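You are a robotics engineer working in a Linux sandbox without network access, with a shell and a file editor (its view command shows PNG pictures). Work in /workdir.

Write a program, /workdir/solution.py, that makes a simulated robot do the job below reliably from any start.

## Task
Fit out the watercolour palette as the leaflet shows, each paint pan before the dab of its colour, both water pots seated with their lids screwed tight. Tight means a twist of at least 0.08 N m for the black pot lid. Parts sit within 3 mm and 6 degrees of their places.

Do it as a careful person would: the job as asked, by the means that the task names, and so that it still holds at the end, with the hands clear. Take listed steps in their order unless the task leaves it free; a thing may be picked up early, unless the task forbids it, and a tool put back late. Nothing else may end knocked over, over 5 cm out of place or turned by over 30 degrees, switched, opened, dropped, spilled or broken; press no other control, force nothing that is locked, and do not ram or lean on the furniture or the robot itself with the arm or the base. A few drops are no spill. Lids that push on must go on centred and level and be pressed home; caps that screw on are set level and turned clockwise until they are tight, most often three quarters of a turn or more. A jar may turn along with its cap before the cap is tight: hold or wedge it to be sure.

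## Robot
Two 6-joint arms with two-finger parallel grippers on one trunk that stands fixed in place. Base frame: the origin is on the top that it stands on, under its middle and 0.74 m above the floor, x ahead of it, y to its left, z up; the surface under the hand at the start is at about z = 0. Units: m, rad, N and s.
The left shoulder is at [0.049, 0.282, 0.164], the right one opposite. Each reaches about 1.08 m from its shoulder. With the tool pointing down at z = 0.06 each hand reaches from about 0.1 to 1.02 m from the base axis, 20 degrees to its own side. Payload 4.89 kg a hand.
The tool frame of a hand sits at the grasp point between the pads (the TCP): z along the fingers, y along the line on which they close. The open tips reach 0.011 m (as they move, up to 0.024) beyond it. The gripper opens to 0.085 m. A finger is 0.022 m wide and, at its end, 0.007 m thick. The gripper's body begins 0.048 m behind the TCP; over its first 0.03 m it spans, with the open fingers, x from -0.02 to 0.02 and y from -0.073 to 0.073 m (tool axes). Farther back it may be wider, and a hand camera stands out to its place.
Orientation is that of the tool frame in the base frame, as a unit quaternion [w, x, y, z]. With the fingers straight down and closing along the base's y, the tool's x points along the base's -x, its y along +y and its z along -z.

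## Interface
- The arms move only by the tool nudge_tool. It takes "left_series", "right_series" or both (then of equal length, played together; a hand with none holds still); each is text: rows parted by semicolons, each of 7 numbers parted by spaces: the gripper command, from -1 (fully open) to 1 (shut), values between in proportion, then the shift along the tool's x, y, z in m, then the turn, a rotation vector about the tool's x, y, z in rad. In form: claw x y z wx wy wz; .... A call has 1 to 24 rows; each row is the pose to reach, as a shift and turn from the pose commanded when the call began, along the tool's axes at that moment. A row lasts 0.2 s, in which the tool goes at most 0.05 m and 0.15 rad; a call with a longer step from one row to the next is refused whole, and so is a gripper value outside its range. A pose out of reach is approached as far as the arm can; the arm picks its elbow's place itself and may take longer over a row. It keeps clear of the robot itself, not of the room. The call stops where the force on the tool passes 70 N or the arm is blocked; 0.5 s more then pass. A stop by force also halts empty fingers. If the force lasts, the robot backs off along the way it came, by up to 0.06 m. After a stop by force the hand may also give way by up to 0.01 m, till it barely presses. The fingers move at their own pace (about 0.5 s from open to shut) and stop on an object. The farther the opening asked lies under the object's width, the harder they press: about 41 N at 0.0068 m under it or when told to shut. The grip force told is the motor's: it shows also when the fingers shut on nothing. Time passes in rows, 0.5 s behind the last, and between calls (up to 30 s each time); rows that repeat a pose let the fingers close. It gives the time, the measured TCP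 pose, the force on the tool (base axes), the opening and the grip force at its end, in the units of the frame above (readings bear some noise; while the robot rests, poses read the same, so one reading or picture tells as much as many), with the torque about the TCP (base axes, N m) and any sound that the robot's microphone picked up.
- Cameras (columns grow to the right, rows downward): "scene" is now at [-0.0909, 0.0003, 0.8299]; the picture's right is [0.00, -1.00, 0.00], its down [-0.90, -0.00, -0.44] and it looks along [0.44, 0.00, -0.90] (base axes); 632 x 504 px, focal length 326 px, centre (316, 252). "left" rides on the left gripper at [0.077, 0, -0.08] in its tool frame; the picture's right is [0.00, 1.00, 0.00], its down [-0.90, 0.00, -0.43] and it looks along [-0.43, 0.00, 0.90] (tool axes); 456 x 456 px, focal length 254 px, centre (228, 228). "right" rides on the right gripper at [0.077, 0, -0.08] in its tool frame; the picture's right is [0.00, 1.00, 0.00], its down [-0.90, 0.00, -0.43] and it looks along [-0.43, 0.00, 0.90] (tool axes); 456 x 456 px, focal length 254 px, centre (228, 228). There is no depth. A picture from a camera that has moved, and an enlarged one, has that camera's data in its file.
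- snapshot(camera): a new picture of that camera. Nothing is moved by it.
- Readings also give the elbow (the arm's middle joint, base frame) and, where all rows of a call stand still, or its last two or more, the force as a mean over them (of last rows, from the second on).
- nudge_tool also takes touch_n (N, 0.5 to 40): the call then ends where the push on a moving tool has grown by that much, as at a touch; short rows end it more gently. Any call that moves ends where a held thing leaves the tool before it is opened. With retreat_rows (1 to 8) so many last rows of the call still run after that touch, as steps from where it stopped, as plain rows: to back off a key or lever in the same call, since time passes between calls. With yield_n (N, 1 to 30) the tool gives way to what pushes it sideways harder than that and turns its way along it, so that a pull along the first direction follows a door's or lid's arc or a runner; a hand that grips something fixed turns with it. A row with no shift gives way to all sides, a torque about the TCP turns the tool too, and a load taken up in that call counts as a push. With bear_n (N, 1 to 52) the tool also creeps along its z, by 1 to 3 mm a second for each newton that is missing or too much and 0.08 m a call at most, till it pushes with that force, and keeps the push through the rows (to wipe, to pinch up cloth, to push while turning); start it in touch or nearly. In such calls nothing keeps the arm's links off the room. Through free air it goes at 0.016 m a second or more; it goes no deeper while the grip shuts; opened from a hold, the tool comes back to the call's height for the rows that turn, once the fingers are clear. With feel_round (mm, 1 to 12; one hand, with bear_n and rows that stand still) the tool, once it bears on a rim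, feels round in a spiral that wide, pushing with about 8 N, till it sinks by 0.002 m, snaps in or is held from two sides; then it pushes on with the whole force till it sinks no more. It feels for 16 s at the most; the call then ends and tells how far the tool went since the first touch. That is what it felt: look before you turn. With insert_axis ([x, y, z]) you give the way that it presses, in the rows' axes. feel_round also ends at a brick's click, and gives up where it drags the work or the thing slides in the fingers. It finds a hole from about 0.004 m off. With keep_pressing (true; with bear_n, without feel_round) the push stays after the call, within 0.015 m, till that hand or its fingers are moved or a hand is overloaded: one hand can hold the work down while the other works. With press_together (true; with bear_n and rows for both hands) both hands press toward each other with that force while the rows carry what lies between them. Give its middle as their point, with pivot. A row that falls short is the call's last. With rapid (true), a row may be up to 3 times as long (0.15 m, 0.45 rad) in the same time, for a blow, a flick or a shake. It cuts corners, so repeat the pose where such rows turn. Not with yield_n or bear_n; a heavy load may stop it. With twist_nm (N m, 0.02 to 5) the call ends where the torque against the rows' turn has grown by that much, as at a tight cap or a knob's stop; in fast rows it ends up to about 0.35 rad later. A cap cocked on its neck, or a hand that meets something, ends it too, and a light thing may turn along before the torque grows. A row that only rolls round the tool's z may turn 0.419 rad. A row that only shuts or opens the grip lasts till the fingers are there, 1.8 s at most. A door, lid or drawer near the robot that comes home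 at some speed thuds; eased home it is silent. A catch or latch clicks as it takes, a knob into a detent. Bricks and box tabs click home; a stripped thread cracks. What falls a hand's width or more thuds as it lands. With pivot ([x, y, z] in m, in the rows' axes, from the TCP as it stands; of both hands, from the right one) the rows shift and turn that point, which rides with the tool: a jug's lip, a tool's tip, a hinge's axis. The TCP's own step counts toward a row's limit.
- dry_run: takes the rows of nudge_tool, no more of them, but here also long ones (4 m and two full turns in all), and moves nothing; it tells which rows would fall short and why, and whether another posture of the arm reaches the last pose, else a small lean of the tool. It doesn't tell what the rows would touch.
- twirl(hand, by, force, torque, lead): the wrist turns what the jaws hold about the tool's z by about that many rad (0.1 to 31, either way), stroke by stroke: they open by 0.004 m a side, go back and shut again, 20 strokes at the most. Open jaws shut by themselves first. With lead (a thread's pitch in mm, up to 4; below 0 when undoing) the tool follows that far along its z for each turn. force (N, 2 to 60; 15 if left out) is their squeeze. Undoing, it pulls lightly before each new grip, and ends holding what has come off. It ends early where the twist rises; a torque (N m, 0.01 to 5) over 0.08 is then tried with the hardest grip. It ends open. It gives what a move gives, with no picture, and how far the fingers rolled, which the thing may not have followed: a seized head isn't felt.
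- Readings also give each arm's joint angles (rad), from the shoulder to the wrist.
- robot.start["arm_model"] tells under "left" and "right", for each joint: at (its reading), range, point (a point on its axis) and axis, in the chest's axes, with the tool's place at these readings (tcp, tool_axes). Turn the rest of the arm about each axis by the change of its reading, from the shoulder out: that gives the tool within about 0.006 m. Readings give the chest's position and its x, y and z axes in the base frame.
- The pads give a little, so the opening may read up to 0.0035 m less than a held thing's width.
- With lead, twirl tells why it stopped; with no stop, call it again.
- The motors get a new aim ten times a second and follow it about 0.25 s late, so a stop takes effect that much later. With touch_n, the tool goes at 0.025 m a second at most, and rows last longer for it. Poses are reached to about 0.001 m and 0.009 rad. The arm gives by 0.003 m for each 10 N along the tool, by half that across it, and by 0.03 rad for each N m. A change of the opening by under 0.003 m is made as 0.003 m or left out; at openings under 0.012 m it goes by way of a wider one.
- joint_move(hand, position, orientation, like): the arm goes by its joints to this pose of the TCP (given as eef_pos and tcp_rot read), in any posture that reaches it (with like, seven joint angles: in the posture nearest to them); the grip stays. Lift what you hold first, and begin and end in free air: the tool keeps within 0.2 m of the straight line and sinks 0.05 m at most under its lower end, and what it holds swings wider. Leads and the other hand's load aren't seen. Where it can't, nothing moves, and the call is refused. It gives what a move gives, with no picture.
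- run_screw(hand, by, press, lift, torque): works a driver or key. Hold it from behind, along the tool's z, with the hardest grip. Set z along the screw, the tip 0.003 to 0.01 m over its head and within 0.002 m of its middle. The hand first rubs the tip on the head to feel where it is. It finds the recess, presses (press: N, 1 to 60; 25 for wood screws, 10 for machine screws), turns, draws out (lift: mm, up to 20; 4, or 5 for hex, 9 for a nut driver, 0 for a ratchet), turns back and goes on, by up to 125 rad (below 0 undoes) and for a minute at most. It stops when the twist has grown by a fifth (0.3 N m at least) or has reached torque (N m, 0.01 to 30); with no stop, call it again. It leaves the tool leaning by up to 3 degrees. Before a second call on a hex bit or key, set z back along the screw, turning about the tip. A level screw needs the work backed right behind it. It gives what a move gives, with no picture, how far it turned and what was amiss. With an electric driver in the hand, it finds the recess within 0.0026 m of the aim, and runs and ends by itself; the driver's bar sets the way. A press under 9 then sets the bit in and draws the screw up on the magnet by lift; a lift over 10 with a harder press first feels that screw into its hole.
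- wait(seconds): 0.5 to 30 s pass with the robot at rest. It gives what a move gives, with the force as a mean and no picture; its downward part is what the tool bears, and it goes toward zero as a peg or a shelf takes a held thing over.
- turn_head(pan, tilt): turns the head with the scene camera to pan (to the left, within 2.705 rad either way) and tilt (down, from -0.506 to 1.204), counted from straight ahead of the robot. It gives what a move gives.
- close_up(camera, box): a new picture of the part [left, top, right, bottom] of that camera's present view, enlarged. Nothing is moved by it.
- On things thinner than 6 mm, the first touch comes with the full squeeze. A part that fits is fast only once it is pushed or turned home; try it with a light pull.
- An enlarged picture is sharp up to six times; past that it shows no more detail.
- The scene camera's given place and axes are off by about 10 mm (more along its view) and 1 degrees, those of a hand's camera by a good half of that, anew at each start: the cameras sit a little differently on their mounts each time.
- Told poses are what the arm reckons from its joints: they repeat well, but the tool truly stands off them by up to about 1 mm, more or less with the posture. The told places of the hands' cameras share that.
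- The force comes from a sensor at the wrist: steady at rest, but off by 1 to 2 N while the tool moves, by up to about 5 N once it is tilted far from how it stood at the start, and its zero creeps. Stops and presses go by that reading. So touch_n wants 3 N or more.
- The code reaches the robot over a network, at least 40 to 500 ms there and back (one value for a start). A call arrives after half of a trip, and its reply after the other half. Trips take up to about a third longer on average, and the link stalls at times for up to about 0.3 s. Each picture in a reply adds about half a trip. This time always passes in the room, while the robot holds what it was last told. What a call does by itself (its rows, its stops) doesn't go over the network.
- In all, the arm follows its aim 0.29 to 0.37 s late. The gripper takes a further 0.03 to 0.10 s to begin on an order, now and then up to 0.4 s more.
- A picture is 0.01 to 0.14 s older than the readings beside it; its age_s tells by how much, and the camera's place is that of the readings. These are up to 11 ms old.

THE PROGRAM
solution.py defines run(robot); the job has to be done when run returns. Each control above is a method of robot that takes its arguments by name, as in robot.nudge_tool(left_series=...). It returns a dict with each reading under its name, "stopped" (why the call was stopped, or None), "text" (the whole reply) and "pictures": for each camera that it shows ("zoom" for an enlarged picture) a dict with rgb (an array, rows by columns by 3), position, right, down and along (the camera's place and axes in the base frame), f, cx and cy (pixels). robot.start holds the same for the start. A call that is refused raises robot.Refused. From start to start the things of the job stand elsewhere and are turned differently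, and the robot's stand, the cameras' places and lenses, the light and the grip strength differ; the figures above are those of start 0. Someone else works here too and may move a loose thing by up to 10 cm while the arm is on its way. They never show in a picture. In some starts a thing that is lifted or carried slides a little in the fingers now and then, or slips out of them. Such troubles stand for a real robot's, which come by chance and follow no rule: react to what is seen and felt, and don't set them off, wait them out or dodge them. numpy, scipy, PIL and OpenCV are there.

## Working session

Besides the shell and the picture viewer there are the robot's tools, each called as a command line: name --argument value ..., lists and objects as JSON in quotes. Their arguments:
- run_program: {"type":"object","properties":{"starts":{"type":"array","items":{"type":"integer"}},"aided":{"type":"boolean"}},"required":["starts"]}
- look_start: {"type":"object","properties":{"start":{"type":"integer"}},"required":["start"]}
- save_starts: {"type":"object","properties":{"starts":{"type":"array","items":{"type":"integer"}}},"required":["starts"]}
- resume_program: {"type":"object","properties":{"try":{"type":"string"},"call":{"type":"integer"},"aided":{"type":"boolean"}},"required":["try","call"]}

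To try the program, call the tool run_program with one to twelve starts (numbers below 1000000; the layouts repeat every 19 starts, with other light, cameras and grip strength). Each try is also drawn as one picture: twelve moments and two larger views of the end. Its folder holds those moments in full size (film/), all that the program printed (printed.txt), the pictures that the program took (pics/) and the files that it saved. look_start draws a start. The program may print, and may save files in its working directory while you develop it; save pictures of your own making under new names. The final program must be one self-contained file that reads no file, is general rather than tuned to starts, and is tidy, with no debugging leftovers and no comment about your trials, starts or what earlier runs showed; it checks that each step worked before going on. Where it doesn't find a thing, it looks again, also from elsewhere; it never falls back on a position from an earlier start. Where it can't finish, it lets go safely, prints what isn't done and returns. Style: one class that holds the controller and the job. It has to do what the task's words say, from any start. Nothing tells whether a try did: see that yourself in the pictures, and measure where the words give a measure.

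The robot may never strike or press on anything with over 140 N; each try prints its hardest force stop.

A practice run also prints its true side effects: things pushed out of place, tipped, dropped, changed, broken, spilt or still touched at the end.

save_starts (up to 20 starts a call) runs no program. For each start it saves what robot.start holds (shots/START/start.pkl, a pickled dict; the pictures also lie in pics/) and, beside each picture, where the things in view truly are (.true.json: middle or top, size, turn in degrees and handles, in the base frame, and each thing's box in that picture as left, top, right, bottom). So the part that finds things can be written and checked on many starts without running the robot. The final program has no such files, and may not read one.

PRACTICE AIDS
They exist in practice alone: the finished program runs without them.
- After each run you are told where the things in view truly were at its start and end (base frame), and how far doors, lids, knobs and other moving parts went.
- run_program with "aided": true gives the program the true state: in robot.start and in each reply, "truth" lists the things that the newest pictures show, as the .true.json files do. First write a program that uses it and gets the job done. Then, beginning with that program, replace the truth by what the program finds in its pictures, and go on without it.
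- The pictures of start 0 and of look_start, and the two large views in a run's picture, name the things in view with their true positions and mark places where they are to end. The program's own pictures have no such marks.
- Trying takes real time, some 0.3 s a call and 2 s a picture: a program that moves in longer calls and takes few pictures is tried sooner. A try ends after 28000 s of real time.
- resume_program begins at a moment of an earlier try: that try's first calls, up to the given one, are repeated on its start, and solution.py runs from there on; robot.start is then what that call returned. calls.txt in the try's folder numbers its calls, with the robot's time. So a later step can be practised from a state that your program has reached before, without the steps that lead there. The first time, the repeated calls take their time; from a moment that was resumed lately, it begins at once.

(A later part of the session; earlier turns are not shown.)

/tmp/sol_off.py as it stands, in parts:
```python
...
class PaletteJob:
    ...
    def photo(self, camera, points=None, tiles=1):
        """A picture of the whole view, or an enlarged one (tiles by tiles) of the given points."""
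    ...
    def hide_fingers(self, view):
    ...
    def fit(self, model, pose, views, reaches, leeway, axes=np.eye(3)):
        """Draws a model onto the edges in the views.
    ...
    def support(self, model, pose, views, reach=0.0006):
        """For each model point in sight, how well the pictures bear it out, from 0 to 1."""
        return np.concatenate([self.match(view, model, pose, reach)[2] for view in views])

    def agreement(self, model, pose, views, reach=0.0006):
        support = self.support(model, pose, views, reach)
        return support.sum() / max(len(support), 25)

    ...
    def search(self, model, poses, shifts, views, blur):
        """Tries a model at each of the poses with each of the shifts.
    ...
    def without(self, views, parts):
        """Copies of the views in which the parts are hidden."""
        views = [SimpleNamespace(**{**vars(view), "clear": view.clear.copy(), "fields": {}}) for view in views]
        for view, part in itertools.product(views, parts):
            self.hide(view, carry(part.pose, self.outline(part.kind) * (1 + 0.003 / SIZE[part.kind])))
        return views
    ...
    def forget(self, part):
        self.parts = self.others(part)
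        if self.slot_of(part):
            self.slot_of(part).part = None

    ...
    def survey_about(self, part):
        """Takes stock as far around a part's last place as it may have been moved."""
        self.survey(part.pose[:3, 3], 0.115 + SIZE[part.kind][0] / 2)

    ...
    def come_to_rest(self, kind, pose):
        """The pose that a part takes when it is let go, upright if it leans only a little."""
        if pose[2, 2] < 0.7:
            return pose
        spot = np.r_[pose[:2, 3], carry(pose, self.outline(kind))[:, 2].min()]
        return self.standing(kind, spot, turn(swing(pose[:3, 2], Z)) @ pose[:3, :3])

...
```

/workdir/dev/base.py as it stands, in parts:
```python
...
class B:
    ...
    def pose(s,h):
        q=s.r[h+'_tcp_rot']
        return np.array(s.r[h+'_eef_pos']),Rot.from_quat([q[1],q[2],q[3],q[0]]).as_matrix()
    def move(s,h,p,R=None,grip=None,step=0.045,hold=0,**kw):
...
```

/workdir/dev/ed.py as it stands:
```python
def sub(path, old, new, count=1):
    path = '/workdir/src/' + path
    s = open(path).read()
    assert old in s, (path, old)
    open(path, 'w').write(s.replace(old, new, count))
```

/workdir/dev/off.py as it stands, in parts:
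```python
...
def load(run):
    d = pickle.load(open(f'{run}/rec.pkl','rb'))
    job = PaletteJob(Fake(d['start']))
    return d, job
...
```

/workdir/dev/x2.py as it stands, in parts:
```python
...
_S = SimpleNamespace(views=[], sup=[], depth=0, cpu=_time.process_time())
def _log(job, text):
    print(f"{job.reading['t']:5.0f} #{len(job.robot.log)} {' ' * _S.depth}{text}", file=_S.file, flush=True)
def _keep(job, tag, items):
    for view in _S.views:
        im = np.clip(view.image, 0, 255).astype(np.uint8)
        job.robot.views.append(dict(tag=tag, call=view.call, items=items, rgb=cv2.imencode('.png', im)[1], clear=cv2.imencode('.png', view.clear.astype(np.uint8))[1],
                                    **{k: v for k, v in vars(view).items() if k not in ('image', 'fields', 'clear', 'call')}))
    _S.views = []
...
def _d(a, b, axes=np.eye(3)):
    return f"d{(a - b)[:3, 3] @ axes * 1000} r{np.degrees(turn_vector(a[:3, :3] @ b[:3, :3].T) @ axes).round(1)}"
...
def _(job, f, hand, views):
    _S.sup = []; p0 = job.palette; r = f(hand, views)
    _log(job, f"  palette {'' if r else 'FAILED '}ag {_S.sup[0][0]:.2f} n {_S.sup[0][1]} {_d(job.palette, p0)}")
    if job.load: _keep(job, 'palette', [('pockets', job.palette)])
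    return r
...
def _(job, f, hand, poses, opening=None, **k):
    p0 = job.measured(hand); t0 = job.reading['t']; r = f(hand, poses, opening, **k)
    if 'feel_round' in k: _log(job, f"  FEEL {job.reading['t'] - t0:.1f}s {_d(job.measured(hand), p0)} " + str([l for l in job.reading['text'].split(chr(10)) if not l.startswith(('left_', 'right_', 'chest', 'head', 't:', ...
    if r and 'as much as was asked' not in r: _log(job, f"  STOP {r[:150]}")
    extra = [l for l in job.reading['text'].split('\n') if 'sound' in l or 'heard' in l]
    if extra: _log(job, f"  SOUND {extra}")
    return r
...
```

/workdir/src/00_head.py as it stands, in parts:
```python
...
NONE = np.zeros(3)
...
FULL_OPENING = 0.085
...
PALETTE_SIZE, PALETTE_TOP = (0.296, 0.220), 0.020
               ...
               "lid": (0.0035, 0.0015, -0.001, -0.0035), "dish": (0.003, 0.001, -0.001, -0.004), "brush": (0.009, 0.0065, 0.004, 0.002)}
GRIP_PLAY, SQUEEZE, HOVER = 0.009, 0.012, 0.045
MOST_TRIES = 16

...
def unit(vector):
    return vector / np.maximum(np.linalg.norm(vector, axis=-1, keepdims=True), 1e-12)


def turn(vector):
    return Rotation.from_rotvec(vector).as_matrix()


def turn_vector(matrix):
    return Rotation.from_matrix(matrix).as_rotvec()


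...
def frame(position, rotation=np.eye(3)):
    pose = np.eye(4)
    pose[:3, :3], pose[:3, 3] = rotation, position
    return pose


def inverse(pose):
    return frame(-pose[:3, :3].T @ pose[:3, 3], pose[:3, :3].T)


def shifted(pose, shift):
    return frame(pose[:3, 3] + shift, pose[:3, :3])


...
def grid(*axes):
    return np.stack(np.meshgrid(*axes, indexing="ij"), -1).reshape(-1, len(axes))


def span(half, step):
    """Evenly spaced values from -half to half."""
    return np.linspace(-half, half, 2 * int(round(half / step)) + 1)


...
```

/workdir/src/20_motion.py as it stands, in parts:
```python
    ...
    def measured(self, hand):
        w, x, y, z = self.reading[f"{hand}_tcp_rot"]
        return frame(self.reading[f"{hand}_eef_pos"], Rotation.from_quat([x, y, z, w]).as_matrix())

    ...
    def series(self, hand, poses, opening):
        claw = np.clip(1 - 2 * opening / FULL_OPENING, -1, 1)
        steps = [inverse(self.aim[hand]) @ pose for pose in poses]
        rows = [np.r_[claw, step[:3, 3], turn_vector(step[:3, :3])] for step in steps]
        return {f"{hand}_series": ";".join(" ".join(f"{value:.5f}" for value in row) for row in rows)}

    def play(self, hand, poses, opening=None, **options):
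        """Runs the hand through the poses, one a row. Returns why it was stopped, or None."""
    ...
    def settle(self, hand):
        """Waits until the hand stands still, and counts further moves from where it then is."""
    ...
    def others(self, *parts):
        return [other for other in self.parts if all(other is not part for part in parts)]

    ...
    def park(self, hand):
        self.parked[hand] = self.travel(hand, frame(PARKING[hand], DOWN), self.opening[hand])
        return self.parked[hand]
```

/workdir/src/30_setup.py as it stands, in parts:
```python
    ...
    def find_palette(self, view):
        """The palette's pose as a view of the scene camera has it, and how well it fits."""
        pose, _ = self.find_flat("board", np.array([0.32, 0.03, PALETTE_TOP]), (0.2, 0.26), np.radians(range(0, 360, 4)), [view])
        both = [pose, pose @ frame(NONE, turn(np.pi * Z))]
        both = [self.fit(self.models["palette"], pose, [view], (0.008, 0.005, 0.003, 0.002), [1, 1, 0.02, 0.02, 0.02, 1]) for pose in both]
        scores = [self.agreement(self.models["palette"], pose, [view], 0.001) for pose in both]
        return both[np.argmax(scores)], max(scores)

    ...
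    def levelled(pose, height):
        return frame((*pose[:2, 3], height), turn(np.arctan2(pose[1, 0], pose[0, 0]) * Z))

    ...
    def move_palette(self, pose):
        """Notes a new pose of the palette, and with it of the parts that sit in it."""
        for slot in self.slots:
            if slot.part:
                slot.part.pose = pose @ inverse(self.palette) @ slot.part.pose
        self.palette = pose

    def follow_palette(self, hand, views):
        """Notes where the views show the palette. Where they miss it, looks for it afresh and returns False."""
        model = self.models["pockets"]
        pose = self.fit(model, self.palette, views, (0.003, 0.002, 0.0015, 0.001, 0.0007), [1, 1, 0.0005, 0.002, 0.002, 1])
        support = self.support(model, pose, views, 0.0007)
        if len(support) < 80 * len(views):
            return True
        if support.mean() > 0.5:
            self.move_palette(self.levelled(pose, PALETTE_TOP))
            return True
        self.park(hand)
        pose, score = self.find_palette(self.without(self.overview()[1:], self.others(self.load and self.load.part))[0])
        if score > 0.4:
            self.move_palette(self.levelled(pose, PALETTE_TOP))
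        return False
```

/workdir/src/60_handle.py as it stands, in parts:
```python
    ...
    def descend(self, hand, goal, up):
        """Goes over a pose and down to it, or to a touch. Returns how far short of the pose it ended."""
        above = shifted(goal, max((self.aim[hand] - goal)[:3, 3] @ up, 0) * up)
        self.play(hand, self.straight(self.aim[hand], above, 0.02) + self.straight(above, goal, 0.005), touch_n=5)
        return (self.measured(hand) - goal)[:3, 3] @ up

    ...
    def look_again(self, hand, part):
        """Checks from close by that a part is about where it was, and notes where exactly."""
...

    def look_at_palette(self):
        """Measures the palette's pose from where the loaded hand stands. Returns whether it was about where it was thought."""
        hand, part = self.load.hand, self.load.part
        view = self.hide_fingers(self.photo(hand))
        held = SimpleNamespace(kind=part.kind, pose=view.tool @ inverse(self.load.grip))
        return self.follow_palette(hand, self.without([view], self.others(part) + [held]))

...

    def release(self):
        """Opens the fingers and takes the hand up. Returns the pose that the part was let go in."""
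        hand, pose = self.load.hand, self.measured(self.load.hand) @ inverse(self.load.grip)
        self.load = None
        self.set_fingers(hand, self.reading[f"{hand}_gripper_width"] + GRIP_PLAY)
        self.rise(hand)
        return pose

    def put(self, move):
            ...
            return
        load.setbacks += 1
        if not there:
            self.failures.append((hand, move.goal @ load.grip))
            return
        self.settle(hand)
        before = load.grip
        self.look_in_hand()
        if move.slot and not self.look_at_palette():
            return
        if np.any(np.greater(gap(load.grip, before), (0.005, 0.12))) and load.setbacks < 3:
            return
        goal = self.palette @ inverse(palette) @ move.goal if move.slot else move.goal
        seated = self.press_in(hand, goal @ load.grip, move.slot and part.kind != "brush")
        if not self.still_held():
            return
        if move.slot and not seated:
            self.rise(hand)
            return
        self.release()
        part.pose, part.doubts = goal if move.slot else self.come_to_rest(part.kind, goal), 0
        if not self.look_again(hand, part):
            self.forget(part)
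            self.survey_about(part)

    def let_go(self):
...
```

```bash
cd /workdir; cat > /tmp/e7.py <<'EOF'
exec(open('/workdir/dev/ed.py').read())
sub('20_motion.py', '''        claw = np.clip(1 - 2 * opening / FULL_OPENING, -1, 1)
        steps = [inverse(self.aim[hand]) @ pose for pose in poses]
        rows = [np.r_[claw, step[:3, 3], turn_vector(step[:3, :3])] for step in steps]
''', '''        """The poses as the text of a call, with turns that count on past half a circle."""
        claw, rows, turned = np.clip(1 - 2 * opening / FULL_OPENING, -1, 1), [], NONE
        for step in (inverse(self.aim[hand]) @ pose for pose in poses):
            short = turn_vector(step[:3, :3])
            turned = min(short, short - 2 * np.pi * unit(short), key=lambda vector: np.linalg.norm(vector - turned))
            rows.append(np.r_[claw, step[:3, 3], turned])
''')
sub('00_head.py', 'MOST_TRIES = 16', 'MOST_TRIES = 24')
sub('00_head.py', '''GRIP_PLAY, SQUEEZE, HOVER''', '''RIM_HEIGHT = {"pan": 0.0022, "pot": 0.003, "lid": 0.0025, "dish": 0.0008}  # a part that bears this high has missed its pocket
SEATING_PUSH = 8
GRIP_PLAY, SQUEEZE, HOVER''')
s=open('/workdir/src/60_handle.py').read()
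old=s[s.index('    def look_at_palette'):s.index('    def release')]
sub('60_handle.py', old, '''    def look_at_palette(self, hand):
        """Measures the palette's pose from where the hand stands. Returns whether it was about where it was thought."""
        view, parts = self.hide_fingers(self.photo(hand)), self.parts
        if self.load:
            parts = self.others(self.load.part) + [SimpleNamespace(kind=self.load.part.kind, pose=view.tool @ inverse(self.load.grip))]
        return self.follow_palette(hand, self.without([view], parts))

    def push_down(self, hand, **options):
        self.play(hand, [self.aim[hand]] * 5, bear_n=SEATING_PUSH, insert_axis=(-self.aim[hand][2, :3]).tolist(), **options)
        self.settle(hand)

    def press_in(self, hand, tool, rim):
        """Lowers the load to where it bears, and feels for its pocket if that is on the rim. Returns whether it got down to the pose."""
        if self.descend(hand, shifted(tool, 0.013 * Z), Z) > 0.003:
            return False
        self.settle(hand)
        self.descend(hand, shifted(tool, -0.003 * Z), Z)
        if rim:
            self.push_down(hand)
            if (self.measured(hand) - tool)[2, 3] > rim:
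                self.push_down(hand, feel_round=3)
        return (self.measured(hand) - tool)[2, 3] < max(rim or 0, 0.0025)

''')
sub('60_handle.py', 'not self.look_at_palette():', 'not self.look_at_palette(hand):')
sub('60_handle.py', 'move.slot and part.kind != "brush")', 'move.slot and RIM_HEIGHT.get(part.kind))')
sub('60_handle.py', '''        self.release()
        part.pose, part.doubts = goal if move.slot else self.come_to_rest(part.kind, goal), 0
        if not self.look_again(hand, part):
            self.forget(part)
            self.survey_about(part)
''', '''        goal = shifted(goal, (self.release() - goal)[:3, 3] * (1, 1, 0))
        part.pose, part.doubts = goal if move.slot else self.come_to_rest(part.kind, goal), 0
        if not self.look_again(hand, part):
            self.forget(part)
            self.survey_about(part)
        elif move.slot:
            self.look_at_palette(hand)
''')
s=open('/workdir/src/30_setup.py').read()
old=s[s.index('        model = self.models["pockets"]'):s.index('        self.park(hand)\n        pose, score = self.find_palette(self.without')]
sub('30_setup.py', old, '''        model = self.models["pockets"]
        if len(self.support(model, self.palette, views)) < 80 * len(views):
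            return True
        guesses = [self.palette @ frame(NONE, turn(yaw * Z)) for yaw in span(0.06, 0.02)]
        guesses = [self.palette, self.search(model, guesses, grid(span(0.014, 0.002), span(0.014, 0.002), [0]), views, 0.0012)[0]]
        poses = [self.fit(model, guess, views, (0.003, 0.002, 0.0015, 0.001, 0.0007), [1, 1, 0.0005, 0.002, 0.002, 1]) for guess in guesses]
        scores = [self.agreement(model, pose, views, 0.0007) for pose in poses]
        if max(scores) > 0.55:
            self.move_palette(self.levelled(poses[np.argmax(scores)], PALETTE_TOP))
            return True
''')
x=open('/workdir/dev/x2.py').read()
x=x.replace('''ag {_S.sup[0][0]:.2f} n {_S.sup[0][1]} {_d(job.palette, p0)}")
    if job.load: _keep(job, 'palette', [('pockets', job.palette)])''','''ag {np.array([q[0] for q in _S.sup[1:3]])} n {_S.sup[0][1]} {_d(job.palette, p0)}")
    if len(views) == 1: _keep(job, 'palette', [('pockets', job.palette)])''')
x=x.replace("    if 'feel_round' in k: _log(job, f\"  FEEL {job","    if 'insert_axis' in k: _log(job, f\"  {'FEEL' if 'feel_round' in k else 'push'} {job")
x=x.replace("if not l.startswith(('left_', 'right_', 'chest', 'head', 't:', 'Picture', 'picture'))][:3])[:300])","if 'first touch' in l]))")
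x=x.replace("if r and 'as much as was asked' not in r:","if r and 'as much as was asked' not in r and 'it sank' not in r and 'torque grew' not in r:")
open('/workdir/dev/x2.py','w').write(x)
EOF
python /tmp/e7.py; dev/build.sh; grep -h "palette ag\|palette FAILED" runs/016_*/log.txt | awk '{for(i=1;i<=NF;i++) if($i=="ag") print $(i+1)}' | sort -n | head -20 | tr '\n' ' '
```

```text
1784 solution.py
0.31 0.34 0.72 0.73 0.73 0.74 0.74 0.76 0.76 0.77 0.77 0.77 0.78 0.78 0.78 0.79 0.79 0.79 0.79 0.80 
```

run_program --starts '[1,2,4,6,7,8]' --aided true

```text
start 1: the program ran to its end; ended at 1301 s after 808 calls; force stops 0; side effects: none; picture: runs/017_start1/film.png
truly, at the start (base frame, m): studio palette middle [0.318, -0.015, 0.018], turned -90.0 degrees; yellow paint pan middle [0.49, 0.411, 0.017], turned -97.0 degrees; orange paint pan middle [0.406, 0.144, 0.011], turned 149.0 degrees; red paint pan middle [0.238, 0.424, 0.017], turned 76.0 degrees; pink paint pan middle [0.449, 0.358, 0.017], turned 175.0 degrees; purple paint pan middle [0.355, 0.357, 0.017], turned -120.0 degrees; blue paint pan middle [0.435, 0.229, 0.017], turned -177.0 degrees; teal paint pan middle [0.209, 0.167, 0.017], turned 57.0 degrees; green paint pan middle [0.395, 0.273, 0.017], turned -101.0 degrees; beige paint pan middle [0.31, 0.422, 0.017], turned -161.0 degrees; brown paint pan middle [0.427, 0.435, 0.012], turned 91.0 degrees; grey paint pan middle [0.276, 0.166, 0.017], turned -100.0 degrees; black paint pan middle [0.269, 0.229, 0.017], turned 166.0 degrees; square water pot middle [0.417, -0.235, 0.028], turned -73.0 degrees; white mixing dish middle [0.498, -0.398, 0.015], turned -71.0 degrees; square water pot middle [0.455, -0.314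, 0.028], turned -18.0 degrees
truly, at the end (base frame, m): studio palette middle [0.318, -0.014, 0.018], turned -90.0 degrees; yellow paint pan middle [0.39, 0.113, 0.023], turned 90.0 degrees; orange paint pan middle [0.39, 0.08, 0.023], turned 90.0 degrees; red paint pan middle [0.39, 0.047, 0.023], turned 90.0 degrees; pink paint pan middle [0.39, 0.014, 0.023], turned 90.0 degrees; purple paint pan middle [0.39, -0.019, 0.023], turned 90.0 degrees; blue paint pan middle [0.39, -0.052, 0.023], turned 90.0 degrees; teal paint pan middle [0.33, 0.113, 0.023], turned 90.0 degrees; green paint pan middle [0.33, 0.08, 0.023], turned 90.0 degrees; beige paint pan middle [0.33, 0.047, 0.023], turned 90.0 degrees; brown paint pan middle [0.33, 0.014, 0.023], turned -90.0 degrees; grey paint pan middle [0.33, -0.019, 0.023], turned -90.0 degrees; black paint pan middle [0.33, -0.052, 0.023], turned 90.0 degrees; square water pot middle [0.392, -0.127, 0.03], turned -91.0 degrees; white mixing dish middle [0.246, -0.125, 0.024], turned -28.0 degrees; square water pot middle [0.322, -0.127, 0.03], turned -1.0 degrees
The palette is fitted out.
cpu 52 tries [4, 2, 3, 2, 2, 3, 2, 3, 2, 2, 2, 2, 2, 2, 2, 2, 2, 2, 3, 2]

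start 2: the program ran to its end; ended at 916 s after 683 calls; force stops 0; side effects: none; picture: runs/017_start2/film.png
truly, at the start (base frame, m): studio palette middle [0.366, -0.023, 0.018], turned -94.0 degrees; yellow paint pan middle [0.459, 0.407, 0.017], turned 44.0 degrees; orange paint pan middle [0.439, 0.212, 0.017], turned -79.0 degrees; red paint pan middle [0.373, 0.434, 0.013], turned 120.0 degrees; pink paint pan middle [0.491, 0.23, 0.017], turned -141.0 degrees; purple paint pan middle [0.355, 0.344, 0.017], turned 163.0 degrees; blue paint pan middle [0.286, 0.274, 0.017], turned -116.0 degrees; teal paint pan middle [0.512, 0.383, 0.014], turned -49.0 degrees; green paint pan middle [0.303, 0.373, 0.017], turned -22.0 degrees; beige paint pan middle [0.492, 0.312, 0.017], turned -34.0 degrees; brown paint pan middle [0.206, 0.321, 0.017], turned 149.0 degrees; grey paint pan middle [0.254, 0.142, 0.011], turned -35.0 degrees; black paint pan middle [0.226, 0.266, 0.017], turned 23.0 degrees; square water pot middle [0.407, -0.223, 0.028], turned 92.0 degrees; white mixing dish middle [0.452, -0.465, 0.017], turned -20.0 degrees; square water pot middle [0.414, -0.387, 0.028], turned -65.0 degrees
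truly, at the end (base frame, m): studio palette middle [0.315, -0.02, 0.018], turned -93.0 degrees; yellow paint pan middle [0.393, 0.104, 0.023], turned -93.0 degrees; orange paint pan middle [0.392, 0.071, 0.023], turned -93.0 degrees; red paint pan middle [0.39, 0.038, 0.023], turned -93.0 degrees; pink paint pan middle [0.388, 0.005, 0.023], turned 87.0 degrees; purple paint pan middle [0.386, -0.028, 0.023], turned 87.0 degrees; blue paint pan middle [0.384, -0.061, 0.023], turned 87.0 degrees; teal paint pan middle [0.333, 0.108, 0.023], turned -93.0 degrees; green paint pan middle [0.331, 0.074, 0.023], turned -93.0 degrees; beige paint pan middle [0.33, 0.041, 0.023], turned -93.0 degrees; brown paint pan middle [0.328, 0.008, 0.023], turned 87.0 degrees; grey paint pan middle [0.327, -0.024, 0.023], turned -93.0 degrees; black paint pan middle [0.324, -0.058, 0.023], turned -93.0 degrees; square water pot middle [0.383, -0.136, 0.03], turned 86.0 degrees; white mixing dish middle [0.237, -0.125, 0.024], turned -55.0 degrees; square water pot middle [0.313, -0.132, 0.03], turned -94.0 degrees
The palette is fitted out.
cpu 50 tries [4, 2, 2, 2, 2, 2, 2, 2, 2, 2, 2, 2, 2, 2, 2, 2, 2, 2, 2, 2]

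start 4: the program ran to its end; ended at 857 s after 692 calls; force stops 0; side effects: none; picture: runs/017_start4/film.png
truly, at the start (base frame, m): studio palette middle [0.326, -0.018, 0.018], turned -89.0 degrees; yellow paint pan middle [0.311, 0.194, 0.017], turned -81.0 degrees; orange paint pan middle [0.48, 0.382, 0.017], turned 134.0 degrees; red paint pan middle [0.214, 0.175, 0.017], turned 32.0 degrees; pink paint pan middle [0.379, 0.318, 0.017], turned -105.0 degrees; purple paint pan middle [0.298, 0.423, 0.017], turned -94.0 degrees; blue paint pan middle [0.449, 0.284, 0.017], turned 91.0 degrees; teal paint pan middle [0.315, 0.317, 0.017], turned 168.0 degrees; green paint pan middle [0.433, 0.166, 0.017], turned 81.0 degrees; beige paint pan middle [0.381, 0.268, 0.017], turned 106.0 degrees; brown paint pan middle [0.426, 0.356, 0.017], turned -18.0 degrees; grey paint pan middle [0.194, 0.377, 0.013], turned -142.0 degrees; black paint pan middle [0.37, 0.168, 0.017], turned -70.0 degrees; square water pot middle [0.294, -0.226, 0.028], turned -132.0 degrees; white mixing dish middle [0.505, -0.42, 0.018], turned 147.0 degrees; square water pot middle [0.488, -0.314, 0.028], turned -76.0 degrees
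truly, at the end (base frame, m): studio palette middle [0.325, -0.018, 0.018], turned -89.0 degrees; yellow paint pan middle [0.395, 0.111, 0.023], turned -89.0 degrees; orange paint pan middle [0.395, 0.078, 0.023], turned 91.0 degrees; red paint pan middle [0.396, 0.045, 0.023], turned -89.0 degrees; pink paint pan middle [0.396, 0.013, 0.023], turned 91.0 degrees; purple paint pan middle [0.397, -0.021, 0.023], turned 91.0 degrees; blue paint pan middle [0.398, -0.054, 0.023], turned 91.0 degrees; teal paint pan middle [0.335, 0.11, 0.023], turned 91.0 degrees; green paint pan middle [0.335, 0.077, 0.023], turned 91.0 degrees; beige paint pan middle [0.336, 0.044, 0.023], turned 91.0 degrees; brown paint pan middle [0.337, 0.011, 0.023], turned -89.0 degrees; grey paint pan middle [0.337, -0.022, 0.023], turned 91.0 degrees; black paint pan middle [0.338, -0.055, 0.023], turned -89.0 degrees; square water pot middle [0.402, -0.129, 0.03], turned -180.0 degrees; white mixing dish middle [0.256, -0.13, 0.024], turned -146.0 degrees; square water pot middle [0.332, -0.13, 0.03], turned -90.0 degrees
The palette is fitted out.
cpu 39 tries [2, 2, 2, 2, 2, 2, 2, 2, 3, 2, 3, 2, 2, 2, 2, 2, 2, 2, 2, 2]

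start 6: the program ran to its end; ended at 964 s after 718 calls; force stops 0; side effects: none; picture: runs/017_start6/film.png
truly, at the start (base frame, m): studio palette middle [0.301, 0.029, 0.018], turned -91.0 degrees; yellow paint pan middle [0.456, 0.388, 0.017], turned -107.0 degrees; orange paint pan middle [0.307, 0.216, 0.017], turned -154.0 degrees; red paint pan middle [0.41, 0.464, 0.017], turned 40.0 degrees; pink paint pan middle [0.233, 0.315, 0.017], turned 171.0 degrees; purple paint pan middle [0.412, 0.274, 0.017], turned 100.0 degrees; blue paint pan middle [0.319, 0.293, 0.017], turned -47.0 degrees; teal paint pan middle [0.442, 0.338, 0.017], turned -82.0 degrees; brown paint pan middle [0.364, 0.47, 0.017], turned 16.0 degrees; grey paint pan middle [0.444, 0.227, 0.017], turned -32.0 degrees; black paint pan middle [0.513, 0.359, 0.013], turned 35.0 degrees; square water pot middle [0.306, -0.193, 0.028], turned 13.0 degrees; white mixing dish middle [0.422, -0.372, 0.018], turned 23.0 degrees; square water pot middle [0.455, -0.274, 0.028], turned 30.0 degrees; white mixing dish middle [0.33, -0.386, 0.018], turned -140.0 degrees; red watercolour brush middle [0.204, -0.263, 0.023], turned -92.0 degrees
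truly, at the end (base frame, m): studio palette middle [0.301, 0.029, 0.018], turned -91.0 degrees; yellow paint pan middle [0.374, 0.156, 0.023], turned 89.0 degrees; orange paint pan middle [0.374, 0.123, 0.023], turned 89.0 degrees; red paint pan middle [0.373, 0.09, 0.023], turned -91.0 degrees; pink paint pan middle [0.373, 0.057, 0.023], turned 89.0 degrees; purple paint pan middle [0.372, 0.024, 0.023], turned 89.0 degrees; blue paint pan middle [0.372, -0.009, 0.023], turned -91.0 degrees; teal paint pan middle [0.314, 0.156, 0.023], turned 89.0 degrees; green paint pan middle [0.313, 0.124, 0.023], turned 89.0 degrees; beige paint pan middle [0.313, 0.091, 0.023], turned 89.0 degrees; brown paint pan middle [0.313, 0.058, 0.023], turned -91.0 degrees; grey paint pan middle [0.312, 0.025, 0.023], turned -91.0 degrees; black paint pan middle [0.312, -0.008, 0.023], turned -91.0 degrees; square water pot middle [0.373, -0.084, 0.03], turned -1.0 degrees; white mixing dish middle [0.226, -0.081, 0.024], turned 79.0 degrees; square water pot middle [0.303, -0.083, 0.03], turned -2.0 degrees
The palette is fitted out.
cpu 45 tries [4, 2, 2, 2, 2, 2, 2, 2, 2, 2, 2, 2, 2, 2, 2, 2, 4, 2, 2, 2]

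start 7: the program ran to its end; ended at 1210 s after 851 calls; force stops 0; side effects: none; picture: runs/017_start7/film.png
truly, at the start (base frame, m): studio palette middle [0.306, -0.025, 0.018], turned -13.0 degrees; yellow paint pan middle [0.334, 0.377, 0.017], turned -79.0 degrees; orange paint pan middle [0.476, 0.24, 0.017], turned 122.0 degrees; red paint pan middle [0.476, 0.34, 0.017], turned 70.0 degrees; pink paint pan middle [0.482, 0.154, 0.011], turned -91.0 degrees; purple paint pan middle [0.345, 0.316, 0.017], turned -70.0 degrees; blue paint pan middle [0.315, 0.229, 0.017], turned -67.0 degrees; teal paint pan middle [0.45, 0.431, 0.014], turned 16.0 degrees; green paint pan middle [0.405, 0.345, 0.017], turned -88.0 degrees; beige paint pan middle [0.195, 0.306, 0.014], turned -52.0 degrees; brown paint pan middle [0.397, 0.424, 0.017], turned 77.0 degrees; grey paint pan middle [0.281, 0.419, 0.017], turned 106.0 degrees; black paint pan middle [0.4, 0.201, 0.017], turned -119.0 degrees; square water pot middle [0.399, -0.35, 0.028], turned 15.0 degrees; white mixing dish middle [0.481, -0.417, 0.018], turned -40.0 degrees; square water pot middle [0.46, -0.329, 0.028], turned 74.0 degrees
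truly, at the end (base frame, m): studio palette middle [0.302, -0.022, 0.018], turned -13.0 degrees; yellow paint pan middle [0.193, 0.076, 0.023], turned 167.0 degrees; orange paint pan middle [0.225, 0.069, 0.023], turned 167.0 degrees; red paint pan middle [0.257, 0.062, 0.023], turned -13.0 degrees; pink paint pan middle [0.29, 0.054, 0.023], turned -13.0 degrees; purple paint pan middle [0.322, 0.047, 0.023], turned -13.0 degrees; blue paint pan middle [0.354, 0.04, 0.023], turned -13.0 degrees; teal paint pan middle [0.18, 0.018, 0.023], turned -13.0 degrees; green paint pan middle [0.212, 0.01, 0.023], turned 167.0 degrees; beige paint pan middle [0.244, 0.003, 0.023], turned -13.0 degrees; brown paint pan middle [0.276, -0.004, 0.023], turned -13.0 degrees; grey paint pan middle [0.309, -0.011, 0.023], turned 167.0 degrees; black paint pan middle [0.341, -0.019, 0.023], turned 167.0 degrees; square water pot middle [0.412, -0.043, 0.03], turned -13.0 degrees; white mixing dish middle [0.33, -0.102, 0.024], turned -2.0 degrees; square water pot middle [0.427, 0.026, 0.03], turned 167.0 degrees
The palette is fitted out.
cpu 43 tries [2, 2, 2, 2, 2, 3, 2, 2, 3, 2, 2, 2, 2, 2, 2, 2, 2, 2, 2, 8]

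start 8: the program ran to its end; ended at 1326 s after 821 calls; force stops 0; side effects: none; picture: runs/017_start8/film.png
truly, at the start (base frame, m): studio palette middle [0.328, -0.011, 0.018], turned 176.0 degrees; yellow paint pan middle [0.322, 0.368, 0.017], turned -8.0 degrees; orange paint pan middle [0.417, 0.203, 0.017], turned 89.0 degrees; red paint pan middle [0.507, 0.311, 0.013], turned -32.0 degrees; pink paint pan middle [0.4, 0.425, 0.017], turned 141.0 degrees; purple paint pan middle [0.321, 0.422, 0.017], turned 101.0 degrees; teal paint pan middle [0.52, 0.269, 0.011], turned -32.0 degrees; green paint pan middle [0.19, 0.229, 0.014], turned 43.0 degrees; beige paint pan middle [0.295, 0.201, 0.017], turned 55.0 degrees; brown paint pan middle [0.207, 0.352, 0.017], turned 91.0 degrees; grey paint pan middle [0.392, 0.333, 0.017], turned -123.0 degrees; black paint pan middle [0.272, 0.254, 0.017], turned 93.0 degrees; square water pot middle [0.243, -0.193, 0.028], turned -100.0 degrees; white mixing dish middle [0.39, -0.185, 0.018], turned -180.0 degrees; square water pot middle [0.204, -0.399, 0.028], turned -77.0 degrees; white mixing dish middle [0.356, -0.353, 0.018], turned -176.0 degrees
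truly, at the end (base frame, m): studio palette middle [0.328, -0.011, 0.018], turned 176.0 degrees; yellow paint pan middle [0.451, -0.091, 0.023], turned -3.0 degrees; orange paint pan middle [0.418, -0.089, 0.023], turned 176.0 degrees; red paint pan middle [0.385, -0.087, 0.023], turned -4.0 degrees; pink paint pan middle [0.353, -0.085, 0.023], turned 176.0 degrees; purple paint pan middle [0.319, -0.083, 0.023], turned -4.0 degrees; blue paint pan middle [0.287, -0.08, 0.023], turned 176.0 degrees; teal paint pan middle [0.456, -0.031, 0.023], turned -4.0 degrees; green paint pan middle [0.422, -0.029, 0.023], turned 176.0 degrees; beige paint pan middle [0.39, -0.027, 0.023], turned -4.0 degrees; brown paint pan middle [0.357, -0.025, 0.023], turned 176.0 degrees; grey paint pan middle [0.323, -0.023, 0.023], turned 176.0 degrees; black paint pan middle [0.29, -0.021, 0.023], turned 176.0 degrees; square water pot middle [0.212, -0.077, 0.03], turned -95.0 degrees; white mixing dish middle [0.29, 0.064, 0.024], turned -152.0 degrees; square water pot middle [0.216, -0.008, 0.03], turned 175.0 degrees
The palette is fitted out.
cpu 56 tries [4, 2, 2, 2, 2, 3, 2, 7, 2, 3, 2, 2, 2, 2, 2, 2, 2, 2, 2, 2]
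```

```bash
cd /workdir; for s in 1 2 4 6 7 8; do echo "== $s"; grep -E "FAILED|STOP|SOUND|FEEL|STOCK|NONE|confirm" runs/017_start$s/log.txt | cut -c1-210; done
```

```text
== 1
   86 #62 STOCK [ 0.33 -0.33  0.01] r0.22 views 3 cpu 7 gone [] new 8 ['dish@[ 498 -398   15] tilt 17 ag 0.92 ev 0.39', 'dish@[ 358 -463   17] tilt 22 ag 0.87 ev 0.35'] missing {'pan': 12}
  117 #85 STOCK [0.35 0.29 0.01] r0.22 views 3 cpu 4 gone [] new 12 ['pan@[427 435  12] tilt 33 ag 0.86 ev 0.32', 'pan@[406 144  11] tilt 89 ag 0.89 ev 0.18'] missing {}
  185 #120   press FAILED d[0.08 0.01 2.8 ] r[ 0.1  0.  -0.2] F [-0.4 -0.2  2.1] calls 3
  427 #268   holds FAILED 0.032 0.02 at [435.2 228.4  38.5]
  435 #277   go FAILED left [0.58 0.22 0.19] [-0.52  0.04 -0.85]
  448 #291 STOCK [0.43 0.23 0.01] r0.13 views 3 cpu 1 gone [] new 1 ['pan@[430 318  17] tilt 1 ag 0.94 ev 0.35'] missing {}
  448 #291   pick FAILED
  546 #350   STOP stopped in row 4 (left hand): the held thing left the tool; the commanded pose is now the measured one
  546 #350   go FAILED left [0.33 0.08 0.09] [ 0.  0. -1.]
  546 #350   holds FAILED 0.032 0.02 at [384.7 246.2  84.3]
  568 #374 STOCK [0.38 0.25 0.01] r0.13 views 3 cpu 1 gone [] new 1 ['pan@[392 266  17] tilt 1 ag 0.96 ev 0.36'] missing {}
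 1171 #714   STOP stopped in row 8 (right hand): the held thing left the tool; the commanded pose is now the measured one
 1171 #714   go FAILED right [ 0.24 -0.06  0.08] [ 0.09  0.15 -0.98]
 1171 #714   holds FAILED 0.05 0.0384 at [ 366.  -346.3   91.8]
 1190 #736 STOCK [ 0.37 -0.34  0.01] r0.14 views 3 cpu 1 gone [] new 1 ['dish@[ 367 -395   18] tilt 0 ag 0.94 ev 0.38'] missing {}
 1267 #778   FEEL 8.2s d[-0.4 -0.2 -2. ] r[0.8 0.1 0.8] ['the right tool went since the first touch: [-0.0005, -0.0004, -0.0017]']
 1294 #806 STOCK [ 0.32 -0.01  0.01] r0.18 views 3 cpu 1 gone [] new 0 [] missing {}
== 2
   64 #60 STOCK [ 0.31 -0.33  0.01] r0.22 views 3 cpu 8 gone [] new 8 ['dish@[ 452 -464   16] tilt 20 ag 0.84 ev 0.33'] missing {'pan': 12}
   88 #83 STOCK [0.35 0.3  0.01] r0.22 views 3 cpu 8 gone [] new 12 ['pan@[511 383  14] tilt 22 ag 0.95 ev 0.38', 'pan@[372 434  13] tilt 24 ag 0.94 ev 0.39', 'pan@[253 142  10] tilt 90 ag 0.89 ev 0.19'] missin
  148 #120   palette FAILED ag [0.21 0.39] n 260 d[-51.36   3.57   0.  ] r[0.  0.  0.9]
  911 #681 STOCK [ 0.32 -0.02  0.01] r0.18 views 3 cpu 1 gone [] new 0 [] missing {}
== 4
   57 #53   go FAILED right [ 0.44 -0.45  0.32] [-0.21  0.28 -0.94]
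   60 #60 STOCK [ 0.35 -0.34  0.01] r0.22 views 3 cpu 3 gone [] new 8 [] missing {'pan': 12}
   78 #83 STOCK [0.35 0.29 0.01] r0.22 views 3 cpu 5 gone [] new 12 ['pan@[193 376  13] tilt 23 ag 0.95 ev 0.41'] missing {}
  169 #148   FEEL 7.8s d[-2.3  0.9 -3.3] r[-0.5 -0.5  0. ] ['the left tool went since the first touch: [-0.002, 0.0008, -0.0033]']
  210 #173   FEEL 9.0s d[-0.3  2.3 -3.5] r[2.2 0.1 0.4] ['the left tool went since the first touch: [-0.0004, 0.0026, -0.0036]']
  338 #283   holds FAILED 0.032 0.02 at [380.8 267.8  39. ]
  353 #306 STOCK [0.38 0.27 0.01] r0.13 views 3 cpu 1 gone [] new 1 ['pan@[344 345  17] tilt 0 ag 0.93 ev 0.34'] missing {}
  353 #306   pick FAILED
  852 #690 STOCK [ 0.33 -0.02  0.01] r0.18 views 3 cpu 1 gone [] new 0 [] missing {}
== 6
   63 #53   go FAILED right [ 0.4  -0.37  0.32] [-0.21  0.28 -0.94]
   67 #60 STOCK [ 0.32 -0.28  0.01] r0.22 views 3 cpu 5 gone [] new 8 [] missing {'pan': 12}
   90 #84 STOCK [0.35 0.35 0.01] r0.22 views 3 cpu 6 gone [] new 12 ['pan@[513 360  11] tilt 19 ag 0.82 ev 0.28', 'pan@[218 497  10] tilt 89 ag 0.86 ev 0.18'] missing {}
  108 #91   holds FAILED 0.032 0.0204 at [215.6 518.4  23. ]
  128 #115 STOCK [0.22 0.5  0.01] r0.13 views 3 cpu 2 gone [] new 1 ['pan@[275 502  11] tilt 91 ag 0.90 ev 0.23'] missing {}
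  128 #115   pick FAILED
  958 #716 STOCK [0.3  0.03 0.01] r0.18 views 3 cpu 1 gone [] new 0 [] missing {}
== 7
   73 #63 STOCK [ 0.35 -0.32  0.01] r0.22 views 3 cpu 4 gone [] new 8 ['dish@[ 365 -461   16] tilt 18 ag 0.89 ev 0.36'] missing {'pan': 12}
   96 #87 STOCK [0.35 0.29 0.01] r0.22 views 3 cpu 5 gone [] new 12 ['pan@[482 153  12] tilt 29 ag 0.91 ev 0.37', 'pan@[195 304  14] tilt 22 ag 0.92 ev 0.39', 'pan@[449 430  14] tilt 26 ag 0.92 ev 0.37'] missin
  266 #210   again FAILED ag 0.18 d[0. 0. 0.] r[0. 0. 0.]
  281 #231 confirm pan@[315 228  17] tilt 0 None ag 0.03 n 360 d[0. 0. 0.] r[0. 0. 0.]
  281 #231 STOCK [0.31 0.23 0.01] r0.13 views 3 cpu 1 gone ['pan@[315 228  17] tilt 0'] new 1 ['pan@[256 249  16] tilt 1 ag 0.92 ev 0.36'] missing {}
  281 #231   pick FAILED
  950 #670   FEEL 16.9s d[-3.9 -3.2 -3.5] r[0.4 0.5 4.4] ['the right tool went since the first touch: [-0.0041, -0.0031, -0.0032]']
  989 #695   FEEL 10.9s d[-3.9 -1.7 -4.9] r[-0.8  0.8  4.3] ['the right tool went since the first touch: [-0.004, -0.0019, -0.0047]']
 1028 #720   FEEL 11.2s d[-8.5 -2.1 -4.3] r[-1.3 -0.5  0.8] ['the right tool went since the first touch: [-0.0085, -0.002, -0.0045]']
 1072 #745   FEEL 15.5s d[-4.6  2.3 -4.8] r[-0.9  1.1  1.1] ['the right tool went since the first touch: [-0.0045, 0.0022, -0.005]']
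 1114 #771   FEEL 13.7s d[-4.9  0.9 -4. ] r[2.  0.7 1.5] ['the right tool went since the first touch: [-0.0048, 0.0008, -0.0043]']
 1147 #797   FEEL 3.7s d[-1.9  0.3 -0.2] r[-0.6 -0.3  0.3] ['the right tool went since the first touch: [-0.0017, 0.0004, -0.0004]']
 1184 #822   FEEL 9.8s d[-3.9  2.3 -3.1] r[1.2 0.8 1.2] ['the right tool went since the first touch: [-0.0038, 0.0025, -0.0029]']
 1204 #849 STOCK [ 0.3  -0.02  0.01] r0.18 views 3 cpu 1 gone [] new 0 [] missing {}
== 8
   81 #60 STOCK [ 0.32 -0.29  0.01] r0.22 views 3 cpu 10 gone [] new 8 [] missing {'pan': 12}
  114 #83 STOCK [0.35 0.31 0.01] r0.22 views 3 cpu 6 gone [] new 12 ['pan@[505 310  13] tilt 22 ag 0.98 ev 0.42', 'pan@[189 228  15] tilt 26 ag 0.97 ev 0.42', 'pan@[519 268  10] tilt 90 ag 0.92 ev 0.18'] missin
  552 #348   again FAILED ag 0.84 d[0. 0. 0.] r[0. 0. 0.]
  562 #357   go FAILED right [ 0.57 -0.02  0.2 ] [-0.52 -0.04 -0.85]
  575 #371 confirm pan@[425 -29  25] tilt 2 None ag 0.70 n 301 d[-0.53  0.75  1.11] r[0.4 2.3 0.7]
  575 #371 STOCK [ 0.43 -0.03  0.01] r0.13 views 3 cpu 1 gone [] new 0 [] missing {}
  575 #371   pick FAILED
  588 #377   again FAILED ag 0.73 d[0. 0. 0.] r[0. 0. 0.]
  612 #401 STOCK [ 0.42 -0.03  0.01] r0.13 views 3 cpu 1 gone [] new 0 [] missing {}
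  612 #401   pick FAILED
  624 #407   pick FAILED
 1319 #819 STOCK [ 0.33 -0.01  0.01] r0.18 views 3 cpu 1 gone [] new 0 [] missing {}
```

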